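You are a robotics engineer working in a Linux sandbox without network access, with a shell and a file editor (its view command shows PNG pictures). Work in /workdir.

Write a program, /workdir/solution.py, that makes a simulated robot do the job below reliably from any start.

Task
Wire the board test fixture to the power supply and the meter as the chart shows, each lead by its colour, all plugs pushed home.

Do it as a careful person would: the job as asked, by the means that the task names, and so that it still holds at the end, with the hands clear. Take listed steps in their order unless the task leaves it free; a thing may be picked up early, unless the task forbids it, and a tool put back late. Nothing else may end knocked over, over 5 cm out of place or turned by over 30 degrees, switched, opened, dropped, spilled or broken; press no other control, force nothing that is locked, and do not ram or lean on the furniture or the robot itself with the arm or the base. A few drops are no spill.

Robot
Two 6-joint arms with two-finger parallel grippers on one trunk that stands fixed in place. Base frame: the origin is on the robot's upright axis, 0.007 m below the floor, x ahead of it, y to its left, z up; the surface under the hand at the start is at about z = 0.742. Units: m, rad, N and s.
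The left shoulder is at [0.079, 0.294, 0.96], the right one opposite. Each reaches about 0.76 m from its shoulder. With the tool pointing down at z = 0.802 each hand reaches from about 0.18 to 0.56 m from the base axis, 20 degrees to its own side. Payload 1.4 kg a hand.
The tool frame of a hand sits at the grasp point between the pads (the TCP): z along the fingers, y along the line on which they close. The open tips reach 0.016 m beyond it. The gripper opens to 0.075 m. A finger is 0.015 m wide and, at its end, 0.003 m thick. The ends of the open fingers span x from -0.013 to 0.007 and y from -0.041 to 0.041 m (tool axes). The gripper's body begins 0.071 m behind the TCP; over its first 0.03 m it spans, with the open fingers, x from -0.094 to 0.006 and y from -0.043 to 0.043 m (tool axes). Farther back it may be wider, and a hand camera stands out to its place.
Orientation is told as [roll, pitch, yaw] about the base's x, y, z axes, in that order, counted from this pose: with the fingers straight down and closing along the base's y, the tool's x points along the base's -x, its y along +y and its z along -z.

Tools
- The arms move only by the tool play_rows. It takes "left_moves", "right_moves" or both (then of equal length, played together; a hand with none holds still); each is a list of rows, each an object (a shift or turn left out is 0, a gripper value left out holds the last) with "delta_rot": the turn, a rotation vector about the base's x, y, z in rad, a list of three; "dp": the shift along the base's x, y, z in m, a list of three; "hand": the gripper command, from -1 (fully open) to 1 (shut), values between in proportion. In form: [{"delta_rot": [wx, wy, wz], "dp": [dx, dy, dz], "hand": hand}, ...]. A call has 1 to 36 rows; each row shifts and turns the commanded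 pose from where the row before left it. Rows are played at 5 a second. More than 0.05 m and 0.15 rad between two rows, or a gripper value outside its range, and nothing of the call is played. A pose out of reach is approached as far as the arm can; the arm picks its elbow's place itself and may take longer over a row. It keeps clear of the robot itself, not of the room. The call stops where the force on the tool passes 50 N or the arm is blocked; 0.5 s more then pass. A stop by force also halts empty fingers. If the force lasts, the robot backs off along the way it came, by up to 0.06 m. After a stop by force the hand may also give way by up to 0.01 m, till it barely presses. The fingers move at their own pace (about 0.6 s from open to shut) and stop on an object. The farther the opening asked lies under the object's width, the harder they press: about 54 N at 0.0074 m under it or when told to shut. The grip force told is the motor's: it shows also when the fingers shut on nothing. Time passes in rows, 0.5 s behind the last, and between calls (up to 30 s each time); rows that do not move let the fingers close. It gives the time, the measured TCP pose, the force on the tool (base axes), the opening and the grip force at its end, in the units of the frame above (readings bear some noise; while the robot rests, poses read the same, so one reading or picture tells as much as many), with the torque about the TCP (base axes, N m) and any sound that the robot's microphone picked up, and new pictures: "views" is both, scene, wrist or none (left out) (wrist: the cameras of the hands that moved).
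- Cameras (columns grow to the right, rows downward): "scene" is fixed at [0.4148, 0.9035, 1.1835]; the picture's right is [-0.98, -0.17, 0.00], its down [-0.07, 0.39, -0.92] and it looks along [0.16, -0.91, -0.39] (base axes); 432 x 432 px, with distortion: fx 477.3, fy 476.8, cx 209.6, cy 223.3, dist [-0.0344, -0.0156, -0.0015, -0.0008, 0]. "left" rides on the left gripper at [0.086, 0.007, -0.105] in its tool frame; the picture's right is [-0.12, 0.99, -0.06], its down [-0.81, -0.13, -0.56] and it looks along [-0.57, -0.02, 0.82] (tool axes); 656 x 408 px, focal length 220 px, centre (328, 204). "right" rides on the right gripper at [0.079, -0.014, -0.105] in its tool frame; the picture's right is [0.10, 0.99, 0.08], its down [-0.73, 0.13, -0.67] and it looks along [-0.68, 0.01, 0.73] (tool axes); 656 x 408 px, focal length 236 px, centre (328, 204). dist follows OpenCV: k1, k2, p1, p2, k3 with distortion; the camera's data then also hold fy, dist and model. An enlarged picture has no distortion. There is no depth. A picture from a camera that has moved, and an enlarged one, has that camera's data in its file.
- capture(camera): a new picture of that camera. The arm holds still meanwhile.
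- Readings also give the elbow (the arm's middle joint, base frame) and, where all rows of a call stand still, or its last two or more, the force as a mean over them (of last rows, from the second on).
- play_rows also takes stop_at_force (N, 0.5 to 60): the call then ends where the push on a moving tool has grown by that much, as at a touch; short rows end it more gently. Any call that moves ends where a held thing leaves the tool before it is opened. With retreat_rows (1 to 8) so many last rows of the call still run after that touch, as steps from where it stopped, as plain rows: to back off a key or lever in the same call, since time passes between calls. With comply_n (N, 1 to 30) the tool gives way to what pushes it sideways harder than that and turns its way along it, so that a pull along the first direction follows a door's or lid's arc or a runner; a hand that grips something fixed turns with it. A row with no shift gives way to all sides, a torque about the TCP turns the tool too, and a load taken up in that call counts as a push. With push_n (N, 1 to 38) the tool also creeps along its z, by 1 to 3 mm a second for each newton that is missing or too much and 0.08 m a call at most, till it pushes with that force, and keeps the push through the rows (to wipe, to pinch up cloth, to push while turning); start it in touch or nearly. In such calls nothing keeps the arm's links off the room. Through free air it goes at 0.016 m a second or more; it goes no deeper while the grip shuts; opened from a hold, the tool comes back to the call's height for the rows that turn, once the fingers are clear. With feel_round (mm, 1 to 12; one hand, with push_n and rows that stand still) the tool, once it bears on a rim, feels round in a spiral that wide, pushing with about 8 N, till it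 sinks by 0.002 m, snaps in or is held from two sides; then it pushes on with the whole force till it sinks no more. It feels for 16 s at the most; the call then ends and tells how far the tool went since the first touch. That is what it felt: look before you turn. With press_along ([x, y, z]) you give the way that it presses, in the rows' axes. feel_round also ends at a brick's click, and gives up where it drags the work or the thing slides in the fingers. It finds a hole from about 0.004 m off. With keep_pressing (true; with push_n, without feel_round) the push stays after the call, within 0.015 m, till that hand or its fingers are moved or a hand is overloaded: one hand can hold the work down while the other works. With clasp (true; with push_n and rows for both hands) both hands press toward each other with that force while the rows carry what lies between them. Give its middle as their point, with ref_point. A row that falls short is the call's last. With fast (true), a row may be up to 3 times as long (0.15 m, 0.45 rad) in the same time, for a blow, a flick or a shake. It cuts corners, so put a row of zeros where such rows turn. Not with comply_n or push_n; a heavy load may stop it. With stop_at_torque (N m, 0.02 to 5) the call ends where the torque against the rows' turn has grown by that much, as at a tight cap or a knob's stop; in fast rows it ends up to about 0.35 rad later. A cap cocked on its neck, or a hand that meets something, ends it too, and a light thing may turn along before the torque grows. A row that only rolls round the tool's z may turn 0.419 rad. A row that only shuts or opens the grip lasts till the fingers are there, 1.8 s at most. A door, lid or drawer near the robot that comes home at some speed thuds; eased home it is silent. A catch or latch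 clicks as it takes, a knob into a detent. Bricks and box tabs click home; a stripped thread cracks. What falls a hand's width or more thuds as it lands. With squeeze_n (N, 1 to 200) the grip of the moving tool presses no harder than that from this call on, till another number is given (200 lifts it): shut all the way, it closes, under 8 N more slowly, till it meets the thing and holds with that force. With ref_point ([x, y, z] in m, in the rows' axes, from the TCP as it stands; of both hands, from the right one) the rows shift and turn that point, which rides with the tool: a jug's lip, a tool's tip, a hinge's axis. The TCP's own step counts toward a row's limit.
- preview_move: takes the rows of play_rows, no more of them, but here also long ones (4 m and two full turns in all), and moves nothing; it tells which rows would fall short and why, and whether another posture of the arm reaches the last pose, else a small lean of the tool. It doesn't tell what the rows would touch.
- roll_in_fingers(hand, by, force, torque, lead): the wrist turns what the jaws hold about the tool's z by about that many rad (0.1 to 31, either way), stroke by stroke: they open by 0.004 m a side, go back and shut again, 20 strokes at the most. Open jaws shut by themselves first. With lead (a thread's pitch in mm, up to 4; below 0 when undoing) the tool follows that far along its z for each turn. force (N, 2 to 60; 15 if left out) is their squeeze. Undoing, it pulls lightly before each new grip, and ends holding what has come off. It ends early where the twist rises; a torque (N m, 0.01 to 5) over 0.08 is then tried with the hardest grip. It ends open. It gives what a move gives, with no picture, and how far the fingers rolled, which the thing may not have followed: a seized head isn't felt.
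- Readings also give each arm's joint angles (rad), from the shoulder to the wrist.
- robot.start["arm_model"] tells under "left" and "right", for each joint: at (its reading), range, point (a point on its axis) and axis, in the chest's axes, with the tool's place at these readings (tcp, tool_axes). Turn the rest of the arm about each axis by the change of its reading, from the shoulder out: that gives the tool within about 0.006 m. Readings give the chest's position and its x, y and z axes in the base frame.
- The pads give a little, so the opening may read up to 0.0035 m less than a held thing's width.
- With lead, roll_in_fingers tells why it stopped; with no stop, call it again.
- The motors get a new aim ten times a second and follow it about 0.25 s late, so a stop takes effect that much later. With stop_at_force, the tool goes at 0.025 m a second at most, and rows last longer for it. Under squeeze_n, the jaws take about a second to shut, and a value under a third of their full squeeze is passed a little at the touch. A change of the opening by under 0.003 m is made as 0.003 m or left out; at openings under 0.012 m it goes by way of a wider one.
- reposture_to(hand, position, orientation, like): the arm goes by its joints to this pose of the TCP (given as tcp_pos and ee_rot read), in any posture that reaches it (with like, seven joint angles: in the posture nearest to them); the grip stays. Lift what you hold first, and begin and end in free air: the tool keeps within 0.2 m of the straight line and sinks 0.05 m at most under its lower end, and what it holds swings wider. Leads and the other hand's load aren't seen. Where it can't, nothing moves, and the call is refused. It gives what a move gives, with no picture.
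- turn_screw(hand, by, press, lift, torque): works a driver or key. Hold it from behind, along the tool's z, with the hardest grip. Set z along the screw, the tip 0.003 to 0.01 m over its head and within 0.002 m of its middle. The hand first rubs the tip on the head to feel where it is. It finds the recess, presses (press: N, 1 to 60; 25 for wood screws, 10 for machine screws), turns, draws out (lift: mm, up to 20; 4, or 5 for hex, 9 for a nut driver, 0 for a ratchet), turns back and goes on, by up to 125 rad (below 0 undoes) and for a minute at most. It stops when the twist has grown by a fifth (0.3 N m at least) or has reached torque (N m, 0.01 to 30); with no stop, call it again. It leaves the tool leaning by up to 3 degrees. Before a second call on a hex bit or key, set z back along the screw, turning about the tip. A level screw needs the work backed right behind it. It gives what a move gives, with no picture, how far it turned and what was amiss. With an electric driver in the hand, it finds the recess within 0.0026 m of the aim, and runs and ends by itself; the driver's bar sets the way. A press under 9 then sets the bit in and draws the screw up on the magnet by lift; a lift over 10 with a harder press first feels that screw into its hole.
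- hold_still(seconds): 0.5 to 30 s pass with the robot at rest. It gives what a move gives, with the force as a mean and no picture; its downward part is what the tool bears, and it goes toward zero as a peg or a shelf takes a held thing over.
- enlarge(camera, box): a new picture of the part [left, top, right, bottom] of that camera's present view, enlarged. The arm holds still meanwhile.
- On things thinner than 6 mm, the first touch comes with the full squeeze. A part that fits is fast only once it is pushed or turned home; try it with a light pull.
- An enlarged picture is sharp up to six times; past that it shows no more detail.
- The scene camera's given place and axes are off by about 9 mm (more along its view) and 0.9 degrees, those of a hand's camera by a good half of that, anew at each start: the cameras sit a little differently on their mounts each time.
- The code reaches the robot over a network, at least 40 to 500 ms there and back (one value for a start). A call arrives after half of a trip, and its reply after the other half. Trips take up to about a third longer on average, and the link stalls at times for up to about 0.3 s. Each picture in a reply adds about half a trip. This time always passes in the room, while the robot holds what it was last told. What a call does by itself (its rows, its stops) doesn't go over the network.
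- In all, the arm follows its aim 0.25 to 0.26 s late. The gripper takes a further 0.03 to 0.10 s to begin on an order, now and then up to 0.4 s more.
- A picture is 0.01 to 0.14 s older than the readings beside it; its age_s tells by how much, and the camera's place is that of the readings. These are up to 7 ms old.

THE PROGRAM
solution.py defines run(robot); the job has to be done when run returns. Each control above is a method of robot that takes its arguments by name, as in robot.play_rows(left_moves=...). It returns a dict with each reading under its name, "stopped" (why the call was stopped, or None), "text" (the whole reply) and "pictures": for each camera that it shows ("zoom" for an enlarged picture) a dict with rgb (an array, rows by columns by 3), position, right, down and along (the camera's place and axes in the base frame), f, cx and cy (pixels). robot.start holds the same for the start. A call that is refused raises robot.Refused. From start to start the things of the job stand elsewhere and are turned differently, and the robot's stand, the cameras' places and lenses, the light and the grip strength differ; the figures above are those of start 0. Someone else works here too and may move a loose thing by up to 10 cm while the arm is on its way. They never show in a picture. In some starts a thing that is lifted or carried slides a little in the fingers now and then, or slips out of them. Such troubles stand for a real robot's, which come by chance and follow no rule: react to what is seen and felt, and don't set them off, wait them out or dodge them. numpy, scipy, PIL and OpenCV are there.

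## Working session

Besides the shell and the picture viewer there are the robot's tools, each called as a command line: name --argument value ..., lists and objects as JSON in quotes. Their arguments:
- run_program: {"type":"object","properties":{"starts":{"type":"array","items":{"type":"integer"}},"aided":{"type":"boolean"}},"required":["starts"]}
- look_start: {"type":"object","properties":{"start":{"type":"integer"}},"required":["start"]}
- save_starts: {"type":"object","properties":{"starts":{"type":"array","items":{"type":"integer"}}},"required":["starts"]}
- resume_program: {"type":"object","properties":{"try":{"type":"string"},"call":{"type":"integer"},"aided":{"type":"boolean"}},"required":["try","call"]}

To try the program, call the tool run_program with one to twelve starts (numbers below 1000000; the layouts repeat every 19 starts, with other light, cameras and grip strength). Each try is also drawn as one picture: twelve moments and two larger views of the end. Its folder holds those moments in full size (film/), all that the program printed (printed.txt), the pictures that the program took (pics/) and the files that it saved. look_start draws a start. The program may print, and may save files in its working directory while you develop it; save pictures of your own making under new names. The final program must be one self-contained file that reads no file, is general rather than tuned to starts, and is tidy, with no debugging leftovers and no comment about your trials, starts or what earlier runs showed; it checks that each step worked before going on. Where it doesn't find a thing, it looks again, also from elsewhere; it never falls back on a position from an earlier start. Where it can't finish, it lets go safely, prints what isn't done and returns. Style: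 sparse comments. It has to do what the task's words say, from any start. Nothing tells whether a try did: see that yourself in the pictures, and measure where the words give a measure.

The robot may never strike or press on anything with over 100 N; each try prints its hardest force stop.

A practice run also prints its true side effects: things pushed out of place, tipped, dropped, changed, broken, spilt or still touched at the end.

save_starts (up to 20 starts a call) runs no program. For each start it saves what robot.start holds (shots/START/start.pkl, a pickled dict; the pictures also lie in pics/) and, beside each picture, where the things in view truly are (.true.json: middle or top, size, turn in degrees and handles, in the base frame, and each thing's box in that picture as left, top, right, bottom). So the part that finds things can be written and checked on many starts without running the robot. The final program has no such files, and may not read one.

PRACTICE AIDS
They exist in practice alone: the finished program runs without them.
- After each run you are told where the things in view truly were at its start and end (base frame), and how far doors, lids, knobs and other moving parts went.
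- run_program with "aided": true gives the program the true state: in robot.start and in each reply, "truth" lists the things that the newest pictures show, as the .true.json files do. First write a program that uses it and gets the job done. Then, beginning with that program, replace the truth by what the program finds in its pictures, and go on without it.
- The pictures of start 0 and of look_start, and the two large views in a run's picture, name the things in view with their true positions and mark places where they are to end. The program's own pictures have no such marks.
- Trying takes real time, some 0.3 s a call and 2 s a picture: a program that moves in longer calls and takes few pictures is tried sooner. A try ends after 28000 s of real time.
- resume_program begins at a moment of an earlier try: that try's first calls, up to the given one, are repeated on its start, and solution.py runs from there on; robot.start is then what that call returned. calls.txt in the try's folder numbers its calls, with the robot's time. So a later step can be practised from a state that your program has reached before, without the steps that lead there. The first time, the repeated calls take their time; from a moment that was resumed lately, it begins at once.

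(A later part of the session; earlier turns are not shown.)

View /workdir/v/sc_a.png

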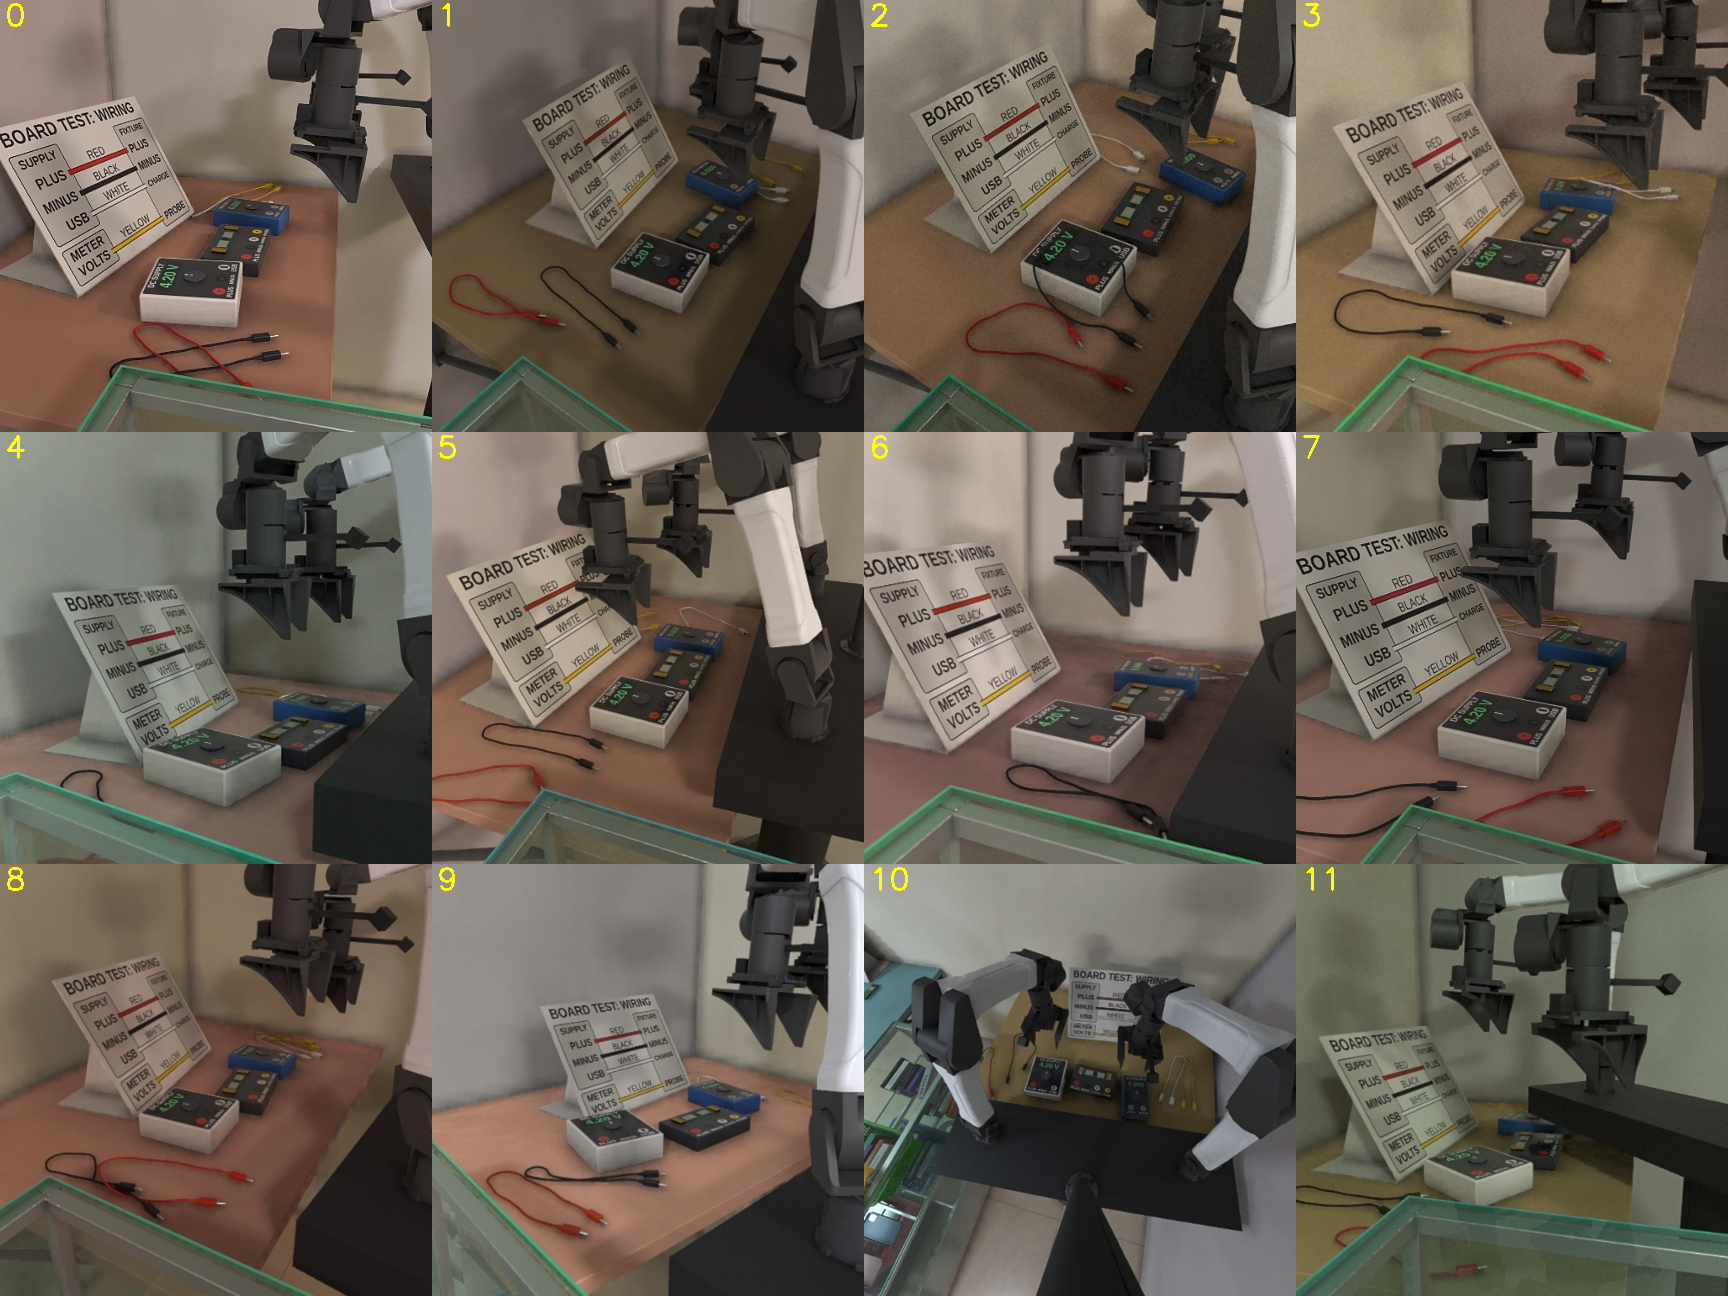

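View /workdir/v/sc_b.png

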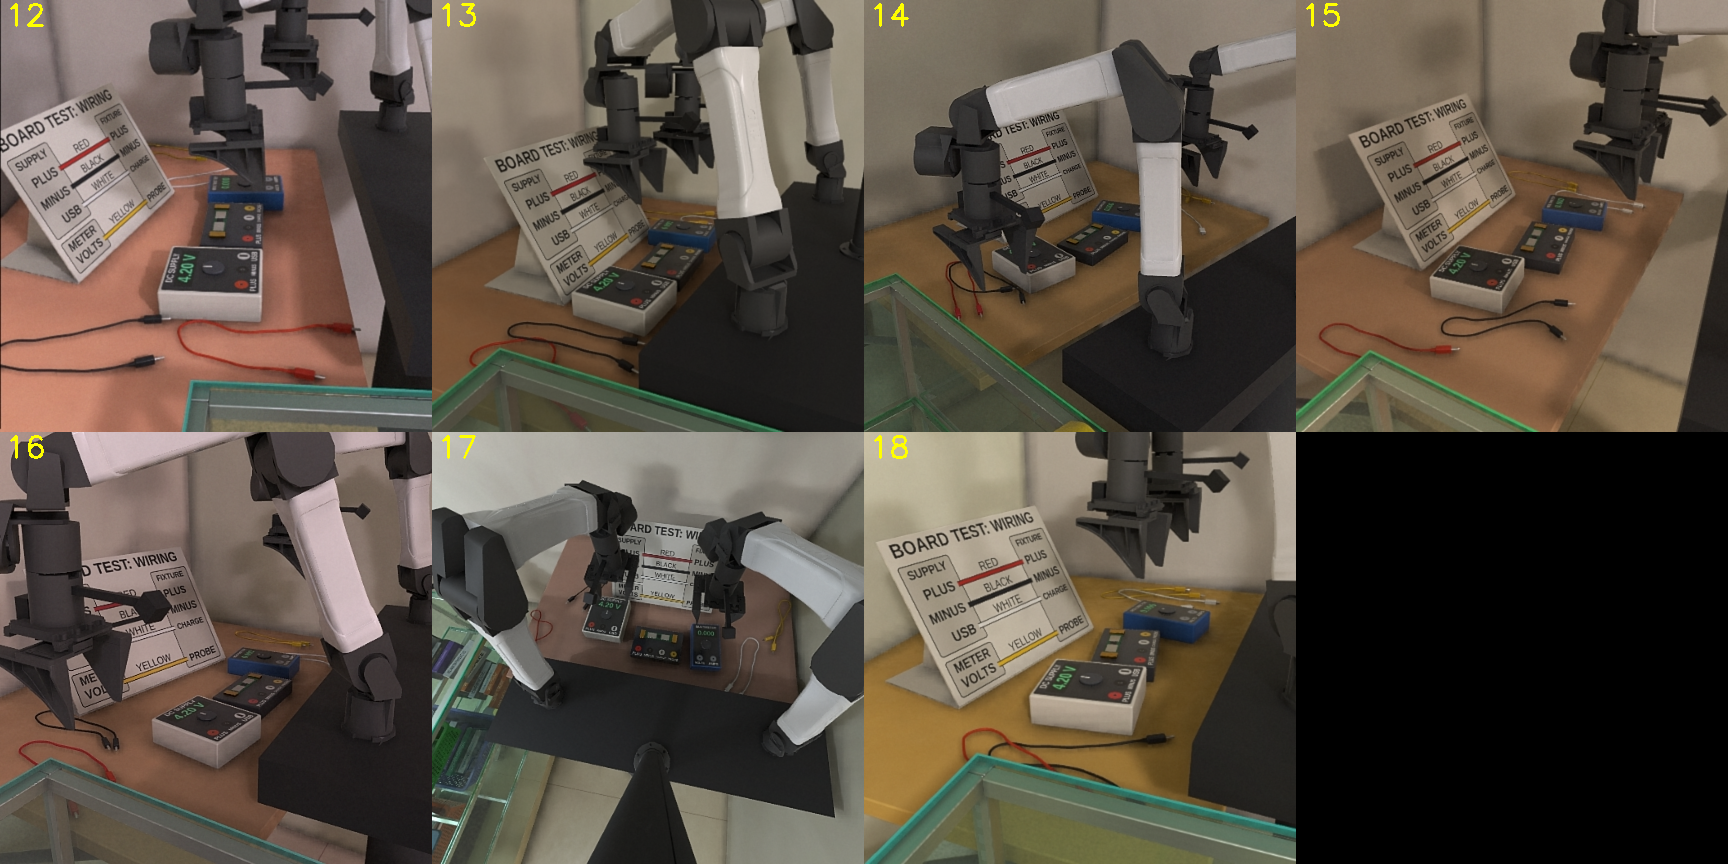

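```bash
cd /workdir; cat > lay.py <<'E'
import json,sys,glob,pickle,numpy as np
def things(s):
    out={}
    for c in ['scene','left','right']:
        for t in json.load(open(f'shots/{s}/pics/000_{c}.true.json'))['things']:
            out[(t['name'],tuple(t['centre']))]=t
    return list(out.values())
if __name__=='__main__':
  for s in range(19):
    d=pickle.load(open(f'shots/{s}/start.pkl','rb'))
    print('---',s,d['left_tcp_pos'],d['right_tcp_pos'],d['chest position'],d['arm_model']['left']['point'][0], d['pictures']['left']['f'],d['pictures']['right']['f'])
    T=things(s)
    print('  '+' | '.join(f"{t['name'].split()[-1][:3]} {t['centre'][0]:.3f},{t['centre'][1]:.3f} y{t['yaw']:.0f} {t['size']} z{t['foot_top_z']}" for t in T if t['name'].startswith('b') and 'black' not in t['name']))
    print('  '+' | '.join(f"{t['name'][0]} {t['centre'][0]:.3f},{t['centre'][1]:.3f} y{t['yaw']:.0f} t{t['tilt']}" for t in sorted(T,key=lambda t:t['name']) if 'plug' in t['name']))
E
python3 lay.py
```

```text
--- 0 [0.3338, 0.2074, 0.9664] [0.3073, -0.1319, 0.9679] [0.0001, 0.0, 0.9599] [0.06, 0.3, -0.0409] 219.8 235.6
  met 0.517,-0.150 y-102 [0.097, 0.161, 0.047] z[0.742, 0.789] | sup 0.573,0.218 y-86 [0.136, 0.156, 0.055] z[0.742, 0.797] | fix 0.526,0.024 y-93 [0.171, 0.113, 0.037] z[0.742, 0.779]
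  b 0.448,0.303 y111 t90 | b 0.430,0.343 y114 t90 | r 0.450,0.423 y48 t89 | r 0.470,0.460 y56 t90 | w 0.505,-0.279 y151 t90 | w 0.488,-0.270 y141 t102 | y 0.497,-0.435 y131 t90 | y 0.473,-0.411 y155 t90
--- 1 [0.2601, 0.0778, 1.0074] [0.3766, -0.1972, 0.9535] [0.0001, 0.0001, 0.9599] [0.06, 0.3, -0.0409] 227.4 219.9
  met 0.412,-0.238 y-100 [0.093, 0.154, 0.045] z[0.729, 0.773] | fix 0.349,-0.057 y-96 [0.164, 0.108, 0.035] z[0.729, 0.764] | sup 0.390,0.120 y-88 [0.131, 0.149, 0.052] z[0.729, 0.781]
  b 0.376,0.256 y73 t90 | b 0.389,0.298 y73 t90 | r 0.500,0.317 y109 t84 | r 0.542,0.320 y116 t90 | w 0.280,-0.309 y111 t90 | w 0.265,-0.267 y111 t90 | y 0.267,-0.430 y63 t90 | y 0.316,-0.329 y66 t90
--- 2 [0.2668, 0.0528, 1.0024] [0.3203, -0.2297, 0.975] [-0.0001, 0.0002, 0.9599] [0.06, 0.3, -0.0409] 223.7 262.4
  met 0.318,-0.261 y-101 [0.097, 0.159, 0.046] z[0.727, 0.773] | fix 0.365,-0.070 y-84 [0.17, 0.112, 0.037] z[0.727, 0.764] | sup 0.397,0.119 y-88 [0.135, 0.155, 0.054] z[0.727, 0.781]
  b 0.266,0.138 y70 t85 | b 0.258,0.202 y84 t90 | r 0.332,0.239 y61 t90 | r 0.235,0.278 y90 t90 | w 0.482,-0.283 y59 t90 | w 0.468,-0.224 y100 t90 | y 0.354,-0.442 y129 t90 | y 0.318,-0.463 y81 t90
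--- 3 [0.3479, 0.1856, 0.9662] [0.3054, -0.1349, 0.9665] [-0.0001, -0.0001, 0.9601] [0.06, 0.3, -0.0409] 249.8 218.7
  sup 0.543,0.182 y-88 [0.133, 0.152, 0.053] z[0.741, 0.794] | met 0.537,-0.180 y-83 [0.095, 0.157, 0.046] z[0.741, 0.786] | fix 0.513,-0.011 y-97 [0.167, 0.11, 0.036] z[0.741, 0.777]
  b 0.527,0.280 y87 t90 | b 0.597,0.339 y110 t90 | r 0.377,0.301 y69 t90 | r 0.393,0.342 y69 t90 | w 0.371,-0.329 y119 t90 | w 0.351,-0.290 y119 t90 | y 0.498,-0.437 y157 t90 | y 0.443,-0.360 y126 t90
--- 4 [0.3053, 0.1328, 0.9596] [0.3074, -0.1266, 0.96] [0.0, -0.0, 0.96] [0.06, 0.3, -0.0409] 264.2 251.6
  met 0.358,-0.146 y-99 [0.097, 0.16, 0.046] z[0.734, 0.78] | fix 0.334,0.027 y-95 [0.17, 0.112, 0.037] z[0.734, 0.771] | sup 0.398,0.208 y-99 [0.136, 0.155, 0.054] z[0.734, 0.788]
  b 0.380,0.392 y86 t89 | b 0.413,0.377 y76 t90 | r 0.239,0.429 y100 t86 | r 0.287,0.454 y63 t90 | w 0.281,-0.284 y83 t90 | w 0.287,-0.240 y83 t90 | y 0.417,-0.333 y86 t90 | y 0.412,-0.310 y96 t90
--- 5 [0.3597, 0.1618, 0.9534] [0.3075, -0.1275, 0.9531] [-0.0, -0.0, 0.96] [0.06, 0.3, -0.0409] 267.4 268.5
  sup 0.351,0.189 y-95 [0.134, 0.153, 0.054] z[0.728, 0.781] | met 0.335,-0.142 y-94 [0.096, 0.158, 0.046] z[0.728, 0.774] | fix 0.321,0.009 y-92 [0.168, 0.111, 0.036] z[0.728, 0.764]
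  b 0.398,0.292 y76 t90 | b 0.392,0.348 y79 t90 | r 0.447,0.414 y45 t90 | r 0.392,0.448 y103 t90 | w 0.218,-0.291 y51 t90 | w 0.310,-0.210 y64 t90 | y 0.496,-0.320 y132 t90 | y 0.456,-0.238 y139 t90
--- 6 [0.3221, 0.0792, 0.954] [0.3067, -0.1265, 0.9781] [0.0001, 0.0, 0.9599] [0.06, 0.3, -0.0409] 232.0 233.6
  sup 0.379,0.127 y-91 [0.135, 0.154, 0.054] z[0.727, 0.781] | fix 0.339,-0.053 y-88 [0.17, 0.112, 0.037] z[0.727, 0.763] | met 0.363,-0.208 y-82 [0.096, 0.159, 0.046] z[0.727, 0.773]
  b 0.213,0.267 y32 t90 | b 0.246,0.252 y61 t90 | r 0.237,0.325 y94 t90 | r 0.239,0.348 y88 t90 | w 0.202,-0.381 y120 t90 | w 0.262,-0.318 y114 t90 | y 0.276,-0.385 y31 t90 | y 0.373,-0.338 y72 t90
--- 7 [0.379, 0.2009, 0.9546] [0.307, -0.1283, 0.9807] [-0.0001, -0.0001, 0.96] [0.06, 0.3, -0.0409] 244.4 231.4
  sup 0.432,0.206 y-95 [0.137, 0.156, 0.055] z[0.729, 0.783] | met 0.377,-0.167 y-102 [0.098, 0.161, 0.047] z[0.729, 0.776] | fix 0.373,0.007 y-94 [0.172, 0.113, 0.037] z[0.729, 0.766]
  b 0.469,0.334 y105 t90 | b 0.485,0.380 y151 t90 | r 0.303,0.292 y113 t90 | r 0.249,0.352 y140 t90 | w 0.431,-0.347 y84 t90 | w 0.475,-0.252 y71 t90 | y 0.470,-0.406 y75 t90 | y 0.426,-0.373 y49 t90
--- 8 [0.2897, 0.1645, 1.0145] [0.318, -0.1032, 0.9568] [0.0, 0.0002, 0.96] [0.06, 0.3, -0.0409] 221.1 230.0
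  fix 0.489,0.013 y-72 [0.168, 0.111, 0.036] z[0.732, 0.768] | met 0.547,-0.149 y-85 [0.095, 0.157, 0.046] z[0.732, 0.778] | sup 0.500,0.202 y-79 [0.133, 0.153, 0.053] z[0.732, 0.785]
  b 0.460,0.403 y111 t90 | b 0.391,0.418 y83 t89 | r 0.334,0.277 y99 t90 | r 0.336,0.354 y119 t90 | w 0.467,-0.319 y80 t90 | w 0.484,-0.283 y77 t90 | y 0.491,-0.368 y89 t90 | y 0.526,-0.402 y92 t90
--- 9 [0.2636, 0.0809, 0.993] [0.2945, -0.1555, 1.0119] [0.0003, 0.0, 0.96] [0.06, 0.3, -0.0409] 263.6 238.5
  fix 0.494,-0.018 y-92 [0.168, 0.111, 0.036] z[0.739, 0.776] | met 0.574,-0.181 y-96 [0.095, 0.157, 0.046] z[0.739, 0.785] | sup 0.558,0.178 y-104 [0.133, 0.152, 0.053] z[0.739, 0.793]
  b 0.431,0.195 y140 t90 | b 0.408,0.217 y120 t90 | r 0.394,0.343 y94 t90 | r 0.389,0.385 y116 t90 | w 0.543,-0.296 y83 t90 | w 0.587,-0.283 y107 t90 | y 0.327,-0.361 y96 t90 | y 0.327,-0.329 y89 t90
--- 10 [0.3507, 0.1804, 0.9519] [0.3139, -0.1086, 0.9513] [0.0001, -0.0001, 0.9601] [0.06, 0.3, -0.0409] 230.1 219.3
  sup 0.316,0.198 y-91 [0.14, 0.16, 0.056] z[0.725, 0.781] | met 0.291,-0.160 y-86 [0.1, 0.165, 0.048] z[0.725, 0.773] | fix 0.333,0.011 y-95 [0.176, 0.116, 0.038] z[0.725, 0.763]
  b 0.354,0.314 y79 t90 | b 0.284,0.366 y97 t90 | r 0.215,0.410 y125 t90 | w 0.304,-0.310 y77 t90 | w 0.315,-0.269 y70 t90 | y 0.292,-0.400 y87 t90 | y 0.294,-0.356 y87 t90
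--- 11 [0.2739, -0.0099, 0.9537] [0.2837, -0.3554, 1.0052] [-0.0001, -0.0, 0.9599] [0.06, 0.3, -0.0409] 226.1 248.7
  fix 0.210,-0.325 y-129 [0.163, 0.108, 0.035] z[0.727, 0.762] | sup 0.382,-0.227 y-164 [0.13, 0.149, 0.052] z[0.727, 0.779] | met 0.122,-0.478 y-145 [0.093, 0.153, 0.045] z[0.727, 0.771]
  b 0.499,-0.224 y78 t90 | b 0.554,-0.185 y20 t90 | r 0.421,-0.039 y64 t90 | r 0.502,0.019 y81 t90
--- 12 [0.3453, 0.191, 0.9511] [0.2569, -0.0889, 1.0025] [-0.0, -0.0002, 0.9601] [0.06, 0.3, -0.0409] 232.9 257.3
  sup 0.418,0.197 y-89 [0.139, 0.159, 0.056] z[0.725, 0.781] | met 0.386,-0.163 y-87 [0.099, 0.164, 0.048] z[0.725, 0.773] | fix 0.400,-0.001 y-89 [0.175, 0.115, 0.038] z[0.725, 0.763]
  b 0.501,0.275 y99 t90 | b 0.494,0.367 y112 t90 | r 0.213,0.272 y85 t90 | r 0.273,0.374 y80 t90 | w 0.395,-0.374 y127 t90 | w 0.364,-0.292 y107 t90 | y 0.473,-0.454 y91 t90 | y 0.513,-0.404 y100 t90
--- 13 [0.3123, 0.1134, 0.952] [0.3076, -0.1257, 0.9514] [0.0, 0.0002, 0.96] [0.06, 0.3, -0.0409] 224.2 217.4
  sup 0.340,0.161 y-90 [0.133, 0.152, 0.053] z[0.726, 0.779] | met 0.379,-0.195 y-83 [0.095, 0.156, 0.045] z[0.726, 0.772] | fix 0.338,-0.025 y-86 [0.167, 0.11, 0.036] z[0.726, 0.762]
  b 0.276,0.253 y102 t90 | b 0.249,0.314 y77 t90 | r 0.342,0.389 y26 t90 | r 0.246,0.443 y72 t90 | w 0.242,-0.361 y52 t90 | w 0.243,-0.311 y83 t90 | y 0.394,-0.433 y122 t90 | y 0.381,-0.344 y112 t88
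--- 14 [0.2609, 0.4665, 0.9658] [0.305, -0.1308, 0.9663] [-0.0, 0.0001, 0.9599] [0.06, 0.3, -0.0409] 244.0 255.9
  fix 0.529,0.001 y-79 [0.164, 0.108, 0.035] z[0.742, 0.778] | met 0.583,-0.169 y-63 [0.093, 0.154, 0.045] z[0.742, 0.787] | sup 0.535,0.189 y-92 [0.13, 0.149, 0.052] z[0.742, 0.794]
  b 0.457,0.284 y61 t89 | b 0.510,0.283 y156 t88 | r 0.482,0.375 y65 t90 | r 0.500,0.415 y65 t90 | w 0.397,-0.281 y45 t90 | w 0.462,-0.225 y102 t90 | y 0.549,-0.419 y26 t90 | y 0.507,-0.462 y110 t86
--- 15 [0.2951, 0.1557, 1.0167] [0.3154, -0.112, 0.9681] [0.0001, -0.0001, 0.96] [0.06, 0.3, -0.0409] 244.6 235.6
  met 0.506,-0.179 y-80 [0.093, 0.154, 0.045] z[0.743, 0.788] | fix 0.512,0.004 y-81 [0.164, 0.108, 0.035] z[0.743, 0.779] | sup 0.575,0.190 y-83 [0.131, 0.149, 0.052] z[0.743, 0.795]
  b 0.405,0.167 y109 t90 | b 0.383,0.249 y65 t90 | r 0.533,0.373 y122 t90 | r 0.522,0.462 y83 t90 | w 0.376,-0.333 y96 t90 | w 0.395,-0.283 y92 t90 | y 0.580,-0.378 y72 t90 | y 0.572,-0.341 y86 t90
--- 16 [0.3118, 0.5433, 0.9523] [0.2597, -0.086, 1.0011] [0.0001, -0.0, 0.9599] [0.06, 0.3, -0.0409] 251.0 222.6
  met 0.392,-0.142 y-88 [0.094, 0.155, 0.045] z[0.726, 0.771] | fix 0.346,0.024 y-93 [0.166, 0.109, 0.036] z[0.726, 0.762] | sup 0.353,0.220 y-100 [0.132, 0.151, 0.053] z[0.726, 0.779]
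  b 0.488,0.313 y41 t90 | b 0.506,0.319 y55 t90 | r 0.427,0.403 y55 t90 | r 0.425,0.489 y55 t90 | w 0.227,-0.318 y96 t90 | w 0.248,-0.246 y53 t90 | y 0.365,-0.387 y86 t90 | y 0.384,-0.372 y94 t90
--- 17 [0.3476, 0.1897, 0.9555] [0.3201, -0.0947, 0.9554] [0.0001, -0.0, 0.96] [0.06, 0.3, -0.0409] 257.9 243.1
  met 0.333,-0.117 y-84 [0.099, 0.164, 0.048] z[0.729, 0.777] | sup 0.378,0.252 y-90 [0.139, 0.159, 0.056] z[0.729, 0.785] | fix 0.311,0.052 y-89 [0.175, 0.115, 0.038] z[0.729, 0.767]
  b 0.423,0.361 y76 t90 | b 0.445,0.429 y58 t90 | w 0.209,-0.216 y57 t90 | y 0.384,-0.368 y83 t87 | y 0.418,-0.349 y29 t90
--- 18 [0.3058, 0.1342, 0.953] [0.3114, -0.1195, 0.9535] [0.0001, -0.0, 0.9602] [0.06, 0.3, -0.0409] 247.7 253.0
  met 0.363,-0.164 y-97 [0.096, 0.158, 0.046] z[0.727, 0.773] | sup 0.374,0.203 y-80 [0.134, 0.154, 0.054] z[0.727, 0.781] | fix 0.385,0.013 y-76 [0.169, 0.111, 0.036] z[0.727, 0.764]
  b 0.250,0.252 y125 t90 | b 0.230,0.394 y58 t90 | r 0.279,0.407 y61 t90 | r 0.312,0.427 y96 t90 | w 0.315,-0.373 y95 t90 | w 0.360,-0.314 y128 t90 | y 0.407,-0.443 y102 t90 | y 0.361,-0.409 y103 t90
```

```bash
cd /workdir; python3 -c "
import pickle, numpy as np, cv2
ims=[]
for s in range(1,7):
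    d=pickle.load(open(f'shots/{s}/start.pkl','rb'))
    for c in ['left','right']:
        im=d['pictures'][c]['rgb'][::-1,::-1,::-1].copy()
        cv2.putText(im,str(s)+c,(5,25),0,1,(0,255,255),2)
        ims.append(im)
cv2.imwrite('v/w_a.png',np.vstack([np.hstack(ims[i*3:i*3+3]) for i in range(4)]))
"; pip list 2>/dev/null
```

```text
(no output)
```

View /workdir/v/w_a.png

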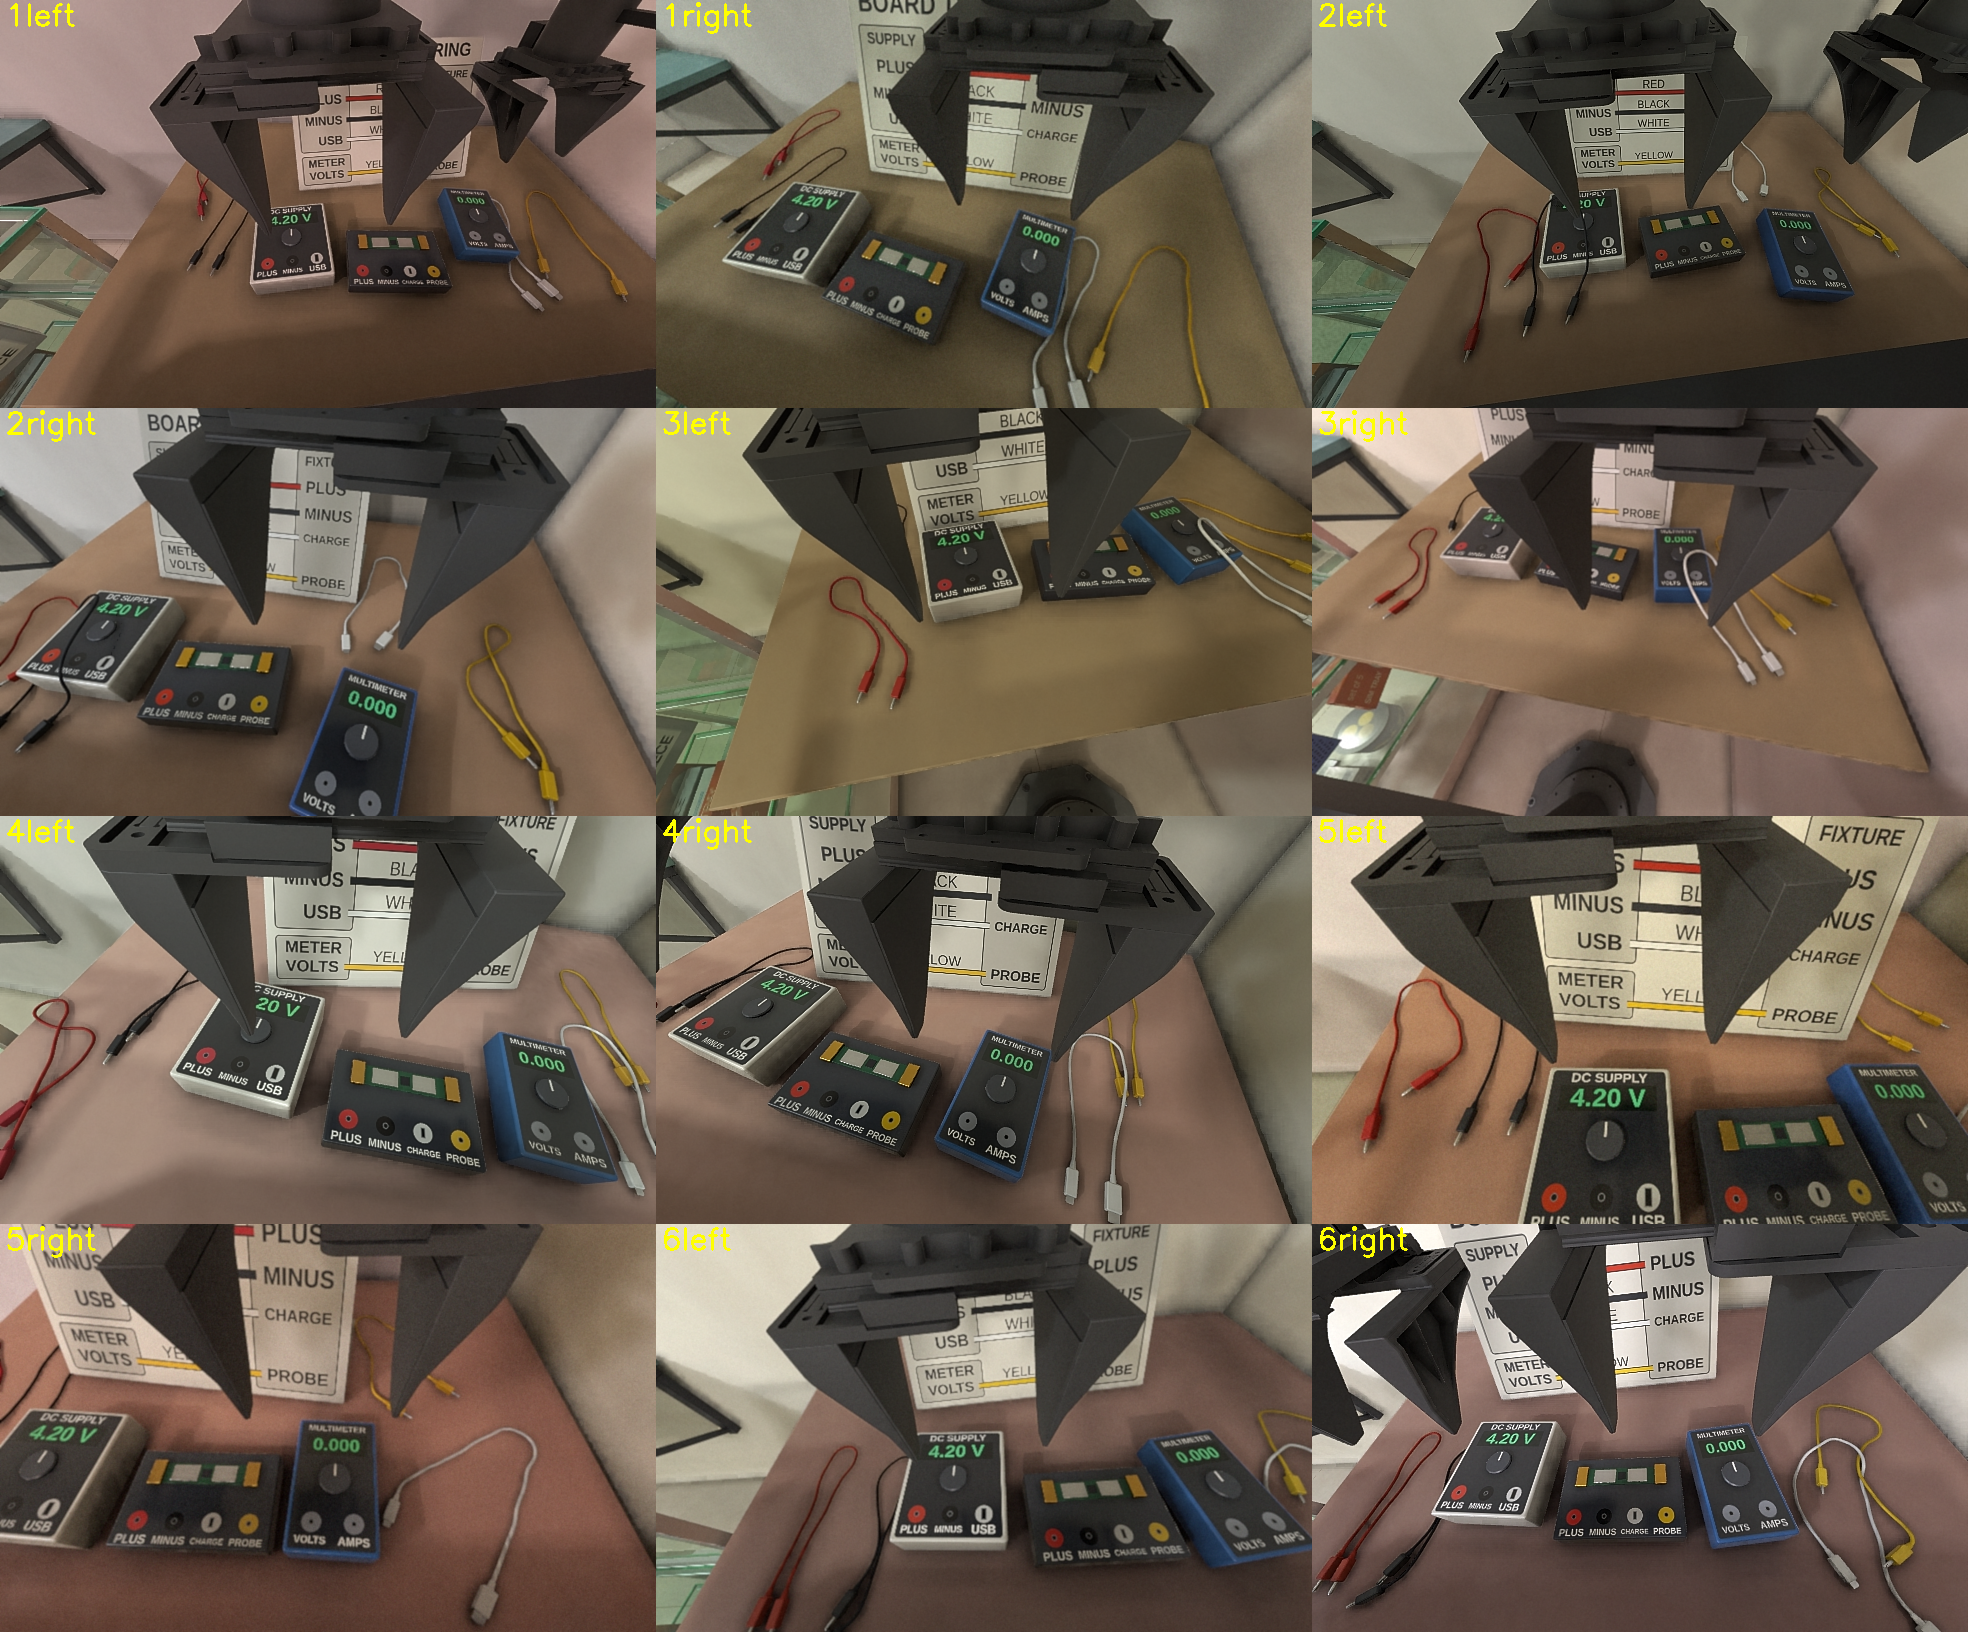

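```bash
cd /workdir; cat > t1.py <<'E'
import pickle,numpy as np
from scipy.spatial.transform import Rotation as Ro
np.set_printoptions(precision=4,suppress=True,linewidth=200)
R0=np.diag([-1.,1,-1])
for s in range(19):
    d=pickle.load(open(f'shots/{s}/start.pkl','rb'))
    o=[]
    for h in ['left','right']:
        R=Ro.from_euler('xyz',d[h+'_ee_rot']).as_matrix()@R0
        p=d['pictures'][h]
        c=R.T@(p['position']-d[h+'_tcp_pos']); a=R.T@p['along']
        m=d['arm_model'][h]; P=np.array(m['point']);A=np.array(m['axis'])
        t=np.linalg.lstsq(np.c_[A[5],-A[6]],P[6]-P[5],rcond=None)[0]; W=P[5]+t[0]*A[5]
        T=np.array(m['tool_axes'])
        o.append(f"{c.round(3)} {a.round(2)} {'dist' in p}")
        if s<2: print('   ',np.linalg.norm(P[3]-P[1]),np.linalg.norm(P[4]-P[3]),np.linalg.norm(W-P[4]),T@(m['tcp']-W),np.linalg.norm(W-P[6]-t[1]*A[6]), (W-P[4])@A[5],(W-P[0])@A[1])
    print(s,*o)
E
python3 t1.py
cat > solution.py <<'E'
import numpy as np, os, sys, time
from scipy.spatial.transform import Rotation as Ro
def run(robot):
    print(os.getcwd(), [m for m in dir(robot) if not m.startswith('_')])
    s=robot.start
    print(s.get('truth'))
    t=time.time()
    r=robot.play_rows(right_moves=[{'dp':[0.0,-0.016,-0.017]}]*10,left_moves=[{'dp':[-0.003,-0.003,-0.01]}]*10,views='wrist')
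    print(r['text'],time.time()-t); print(r.keys())
    t=time.time()
    r=robot.hold_still(seconds=1)
    print(r['text'],time.time()-t)
    t=time.time()
    r=robot.enlarge(camera='right',box=[200,60,456,260])
    print(r['text'],time.time()-t,{k:(v if k!='rgb' else v.shape) for k,v in r['pictures']['zoom'].items()}, r.keys())
    r=robot.enlarge(camera='left',box=[290,80,490,200])
    print(r['text'],time.time()-t,{k:(v if k!='rgb' else v.shape) for k,v in r['pictures']['zoom'].items()})
    r=robot.enlarge(camera='left',box=[0,0,656,408])
    print(r['text'],time.time()-t,{k:(v if k!='rgb' else v.shape) for k,v in r['pictures']['zoom'].items()})
    r=robot.preview_move(right_moves=[{'dp':[0.5,0,0]}])
    print(r)
    r=robot.capture(camera='left')
    print(r['text'],r.keys())
E
```

```text
    0.2639421338096667 0.2522804986517983 0.07396845153529065 [0.044  0.     0.1663] 6.684681792246182e-05 -4.2412162864375747e-05 -4.199092259448177e-05
    0.2640054544891071 0.2522714609304826 0.0740019716309867 [ 0.044  -0.      0.1663] 2.7957743232358813e-05 -1.3939399615240616e-05 3.0389999999988418e-05
0 [ 0.086  0.007 -0.105] [-0.57 -0.02  0.82] False [ 0.078 -0.013 -0.106] [-0.68  0.01  0.73] False
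    0.2640216847154794 0.2522572892901214 0.074006989159416 [ 0.044  -0.      0.1663] 2.1069239742302377e-05 -2.7248820442223407e-05 1.6820000000030722e-05
    0.2640307747214328 0.25222150978851904 0.07392281905952999 [0.0441 0.     0.1663] 3.4009462598779296e-05 -7.363536486352554e-05 -2.645999999999569e-05
1 [ 0.087  0.004 -0.106] [-0.65 -0.03  0.76] False [ 0.085 -0.005 -0.105] [-0.59  0.12  0.8 ] False
2 [ 0.082  0.002 -0.104] [-0.59 -0.    0.8 ] False [ 0.081 -0.012 -0.102] [-0.61  0.11  0.79] False
3 [ 0.08   0.013 -0.102] [-0.55 -0.07  0.84] False [ 0.081 -0.006 -0.102] [-0.56  0.11  0.82] False
4 [ 0.078  0.011 -0.103] [-0.57 -0.03  0.82] False [ 0.084 -0.01  -0.104] [-0.63  0.09  0.77] False
5 [ 0.08   0.007 -0.101] [-0.63 -0.07  0.78] False [ 0.085 -0.002 -0.102] [-0.56  0.    0.83] False
6 [ 0.085  0.004 -0.106] [-0.62 -0.02  0.79] False [ 0.08  -0.002 -0.106] [-0.54  0.11  0.84] False
7 [ 0.082  0.011 -0.105] [-0.61  0.01  0.79] False [ 0.076 -0.    -0.103] [-0.66  0.09  0.75] False
8 [ 0.08   0.011 -0.105] [-0.63 -0.06  0.77] False [ 0.078 -0.006 -0.102] [-0.64  0.09  0.76] False
9 [ 0.087  0.004 -0.106] [-0.6  -0.04  0.8 ] False [ 0.078 -0.005 -0.104] [-0.67  0.08  0.74] False
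10 [ 0.087  0.012 -0.106] [-0.67 -0.08  0.74] False [ 0.077 -0.002 -0.103] [-0.57  0.07  0.82] False
11 [ 0.078  0.014 -0.102] [-0.66 -0.07  0.74] False [ 0.085 -0.012 -0.103] [-0.6   0.08  0.8 ] False
12 [ 0.085  0.002 -0.103] [-0.56 -0.1   0.82] False [ 0.078 -0.004 -0.104] [-0.62  0.13  0.78] False
13 [ 0.085  0.013 -0.106] [-0.59 -0.08  0.81] False [ 0.079 -0.007 -0.106] [-0.6   0.12  0.79] False
14 [ 0.081  0.008 -0.102] [-0.64 -0.12  0.76] False [ 0.082 -0.004 -0.102] [-0.61  0.08  0.79] False
15 [ 0.082  0.01  -0.102] [-0.64 -0.11  0.76] False [ 0.087 -0.009 -0.106] [-0.67  0.07  0.74] False
16 [ 0.075  0.013 -0.101] [-0.62 -0.04  0.79] False [ 0.084 -0.007 -0.103] [-0.6   0.08  0.79] False
17 [ 0.078  0.007 -0.1  ] [-0.68 -0.02  0.74] False [ 0.079 -0.013 -0.102] [-0.55  0.12  0.82] False
18 [ 0.086  0.007 -0.103] [-0.62 -0.12  0.78] False [ 0.084 -0.011 -0.101] [-0.55  0.12  0.82] False
```

run_program --starts '[10]' --aided true

```text
start 10: the program ran to its end; ended at 5 s after 7 calls; force stops 0; side effects: none; picture: runs/003_start10/film.png
truly, at the start (base frame, m): red test lead middle [0.335, 0.491, 0.726]; red plug middle [0.215, 0.41, 0.731], turned 125.0 degrees; black test lead middle [0.442, 0.354, 0.728]; black plug middle [0.354, 0.314, 0.731], turned 79.0 degrees; black plug middle [0.284, 0.366, 0.731], turned 97.0 degrees; white test lead middle [0.431, -0.331, 0.728]; white plug middle [0.304, -0.31, 0.73], turned 77.0 degrees; white plug middle [0.315, -0.269, 0.729], turned 70.0 degrees; yellow test lead middle [0.424, -0.383, 0.729]; yellow plug middle [0.292, -0.4, 0.731], turned 87.0 degrees; yellow plug middle [0.294, -0.356, 0.731], turned 87.0 degrees; bench power supply middle [0.316, 0.198, 0.753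], turned -91.0 degrees; bench meter middle [0.291, -0.16, 0.749], turned -86.0 degrees; board test fixture middle [0.333, 0.011, 0.744], turned -95.0 degrees; wiring chart middle [0.644, -0.043, 0.855], turned -88.0 degrees
truly, at the end (base frame, m): red test lead middle [0.335, 0.491, 0.726]; red plug middle [0.215, 0.41, 0.731], turned 125.0 degrees; black test lead middle [0.442, 0.354, 0.728]; black plug middle [0.354, 0.314, 0.731], turned 79.0 degrees; black plug middle [0.284, 0.366, 0.731], turned 97.0 degrees; white test lead middle [0.431, -0.331, 0.728]; white plug middle [0.304, -0.31, 0.73], turned 77.0 degrees; white plug middle [0.315, -0.269, 0.729], turned 70.0 degrees; yellow test lead middle [0.424, -0.383, 0.729]; yellow plug middle [0.292, -0.4, 0.731], turned 87.0 degrees; yellow plug middle [0.294, -0.356, 0.731], turned 87.0 degrees; bench power supply middle [0.316, 0.198, 0.753], turned -91.0 degrees; bench meter middle [0.291, -0.16, 0.749], turned -86.0 degrees; board test fixture middle [0.333, 0.011, 0.744], turned -95.0 degrees; wiring chart middle [0.644, -0.043, 0.855], turned -88.0 degrees
 short by 0.265 m and 0.0 rad; no clear posture reaches the last pose from here)", 'truth': [{'name': 'red test lead', 'centre': [0.335, 0.491, 0.726], 'corners': [[0.421, 0.52, 0.724], [0.231, 0.508, 0.731], [0.235, 0.424, 0.731], [0.428, 0.489, 0.729]], 'top_z': 0.731}, {'name': 'red plug', 'centre': [0.215, 0.41, 0.731], 'size': [0.011, 0.011, 0.051], 'yaw': 125.0, 'tilt': 90, 'foot_top_z': [0.725, 0.736]}, {'name': 'black test lead', 'centre': [0.442, 0.354, 0.728], 'corners': [[0.516, 0.4, 0.727], [0.307, 0.369, 0.731], [0.377, 0.309, 0.731], [0.494, 0.314, 0.727]], 'top_z': 0.731}, {'name': 'black plug', 'centre': [0.354, 0.314, 0.731],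 'size': [0.011, 0.011, 0.051], 'yaw': 79.0, 'tilt': 90, 'foot_top_z': [0.725, 0.736]}, {'name': 'black plug', 'centre': [0.284, 0.366, 0.731], 'size': [0.011, 0.011, 0.051], 'yaw': 97.0, 'tilt': 90, 'foot_top_z': [0.725, 0.736]}, {'name': 'white test lead', 'centre': [0.431, -0.331, 0.728], 'corners': [[0.334, -0.276, 0.729], [0.324, -0.315, 0.73], [0.51, -0.379, 0.727], [0.521, -0.344, 0.727]], 'top_z': 0.731}, {'name': 'white plug', 'centre': [0.304, -0.31, 0.73], 'size': [0.016, 0.009, 0.046], 'yaw': 77.0, 'tilt': 90, 'foot_top_z': [0.725, 0.734]}, {'name': 'white plug', 'centre': [0.315, -0.269, 0.729], 'size': [0.013, 0.008, 0.043], 'yaw': 70.0, 'tilt': 90, 'foot_top_z': [0.725, 0.733]}, {'name': 'yellow test lead', 'centre': [0.424, -0.383, 0.729], 'corners': [[0.514, -0.372, 0.731], [0.317, -0.357, 0.731], [0.315, -0.401, 0.731], [0.51, -0.405, 0.73]], 'top_z': 0.731}, {'name': 'yellow plug', 'centre': [0.292, -0.4, 0.731], 'size': [0.011, 0.011, 0.051], 'yaw': 87.0, 'tilt': 90, 'foot_top_z': [0.725, 0.736]}, {'name': 'yellow plug', 'centre': [0.294, -0.356, 0.731], 'size': [0.011, 0.011, 0.051], 'yaw': 87.0, 'tilt': 90, 'foot_top_z': [0.725, 0.736]}, {'name': 'bench power supply', 'centre': [0.316, 0.198, 0.753], 'size': [0.14, 0.16, 0.056], 'yaw': -91.0, 'tilt': 0, 'foot_top_z': [0.725, 0.781]}, {'name': 'bench meter', 'centre': [0.291, -0.16, 0.749], 'size': [0.1, 0.165, 0.048], 'yaw': -86.0, 'tilt': 0, 'foot_top_z': [0.725, 0.773]}, {'name': 'board test fixture', 'centre': [0.333, 0.011, 0.744], 'size': [0.176, 0.116, 0.038], 'yaw': -95.0, 'tilt': 0, 'foot_top_z': [0.725, 0.763]}, {'name': 'wiring chart', 'centre': [0.644, -0.043, 0.855], 'size': [0.411, 0.188, 0.259], 'yaw': -88.0, 'tilt': 0, 'foot_top_z': [0.725, 0.985]}], 'pictures': {}}
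taken dict_keys(['stopped', 'text', 'taken', 'truth', 'pictures'])
```

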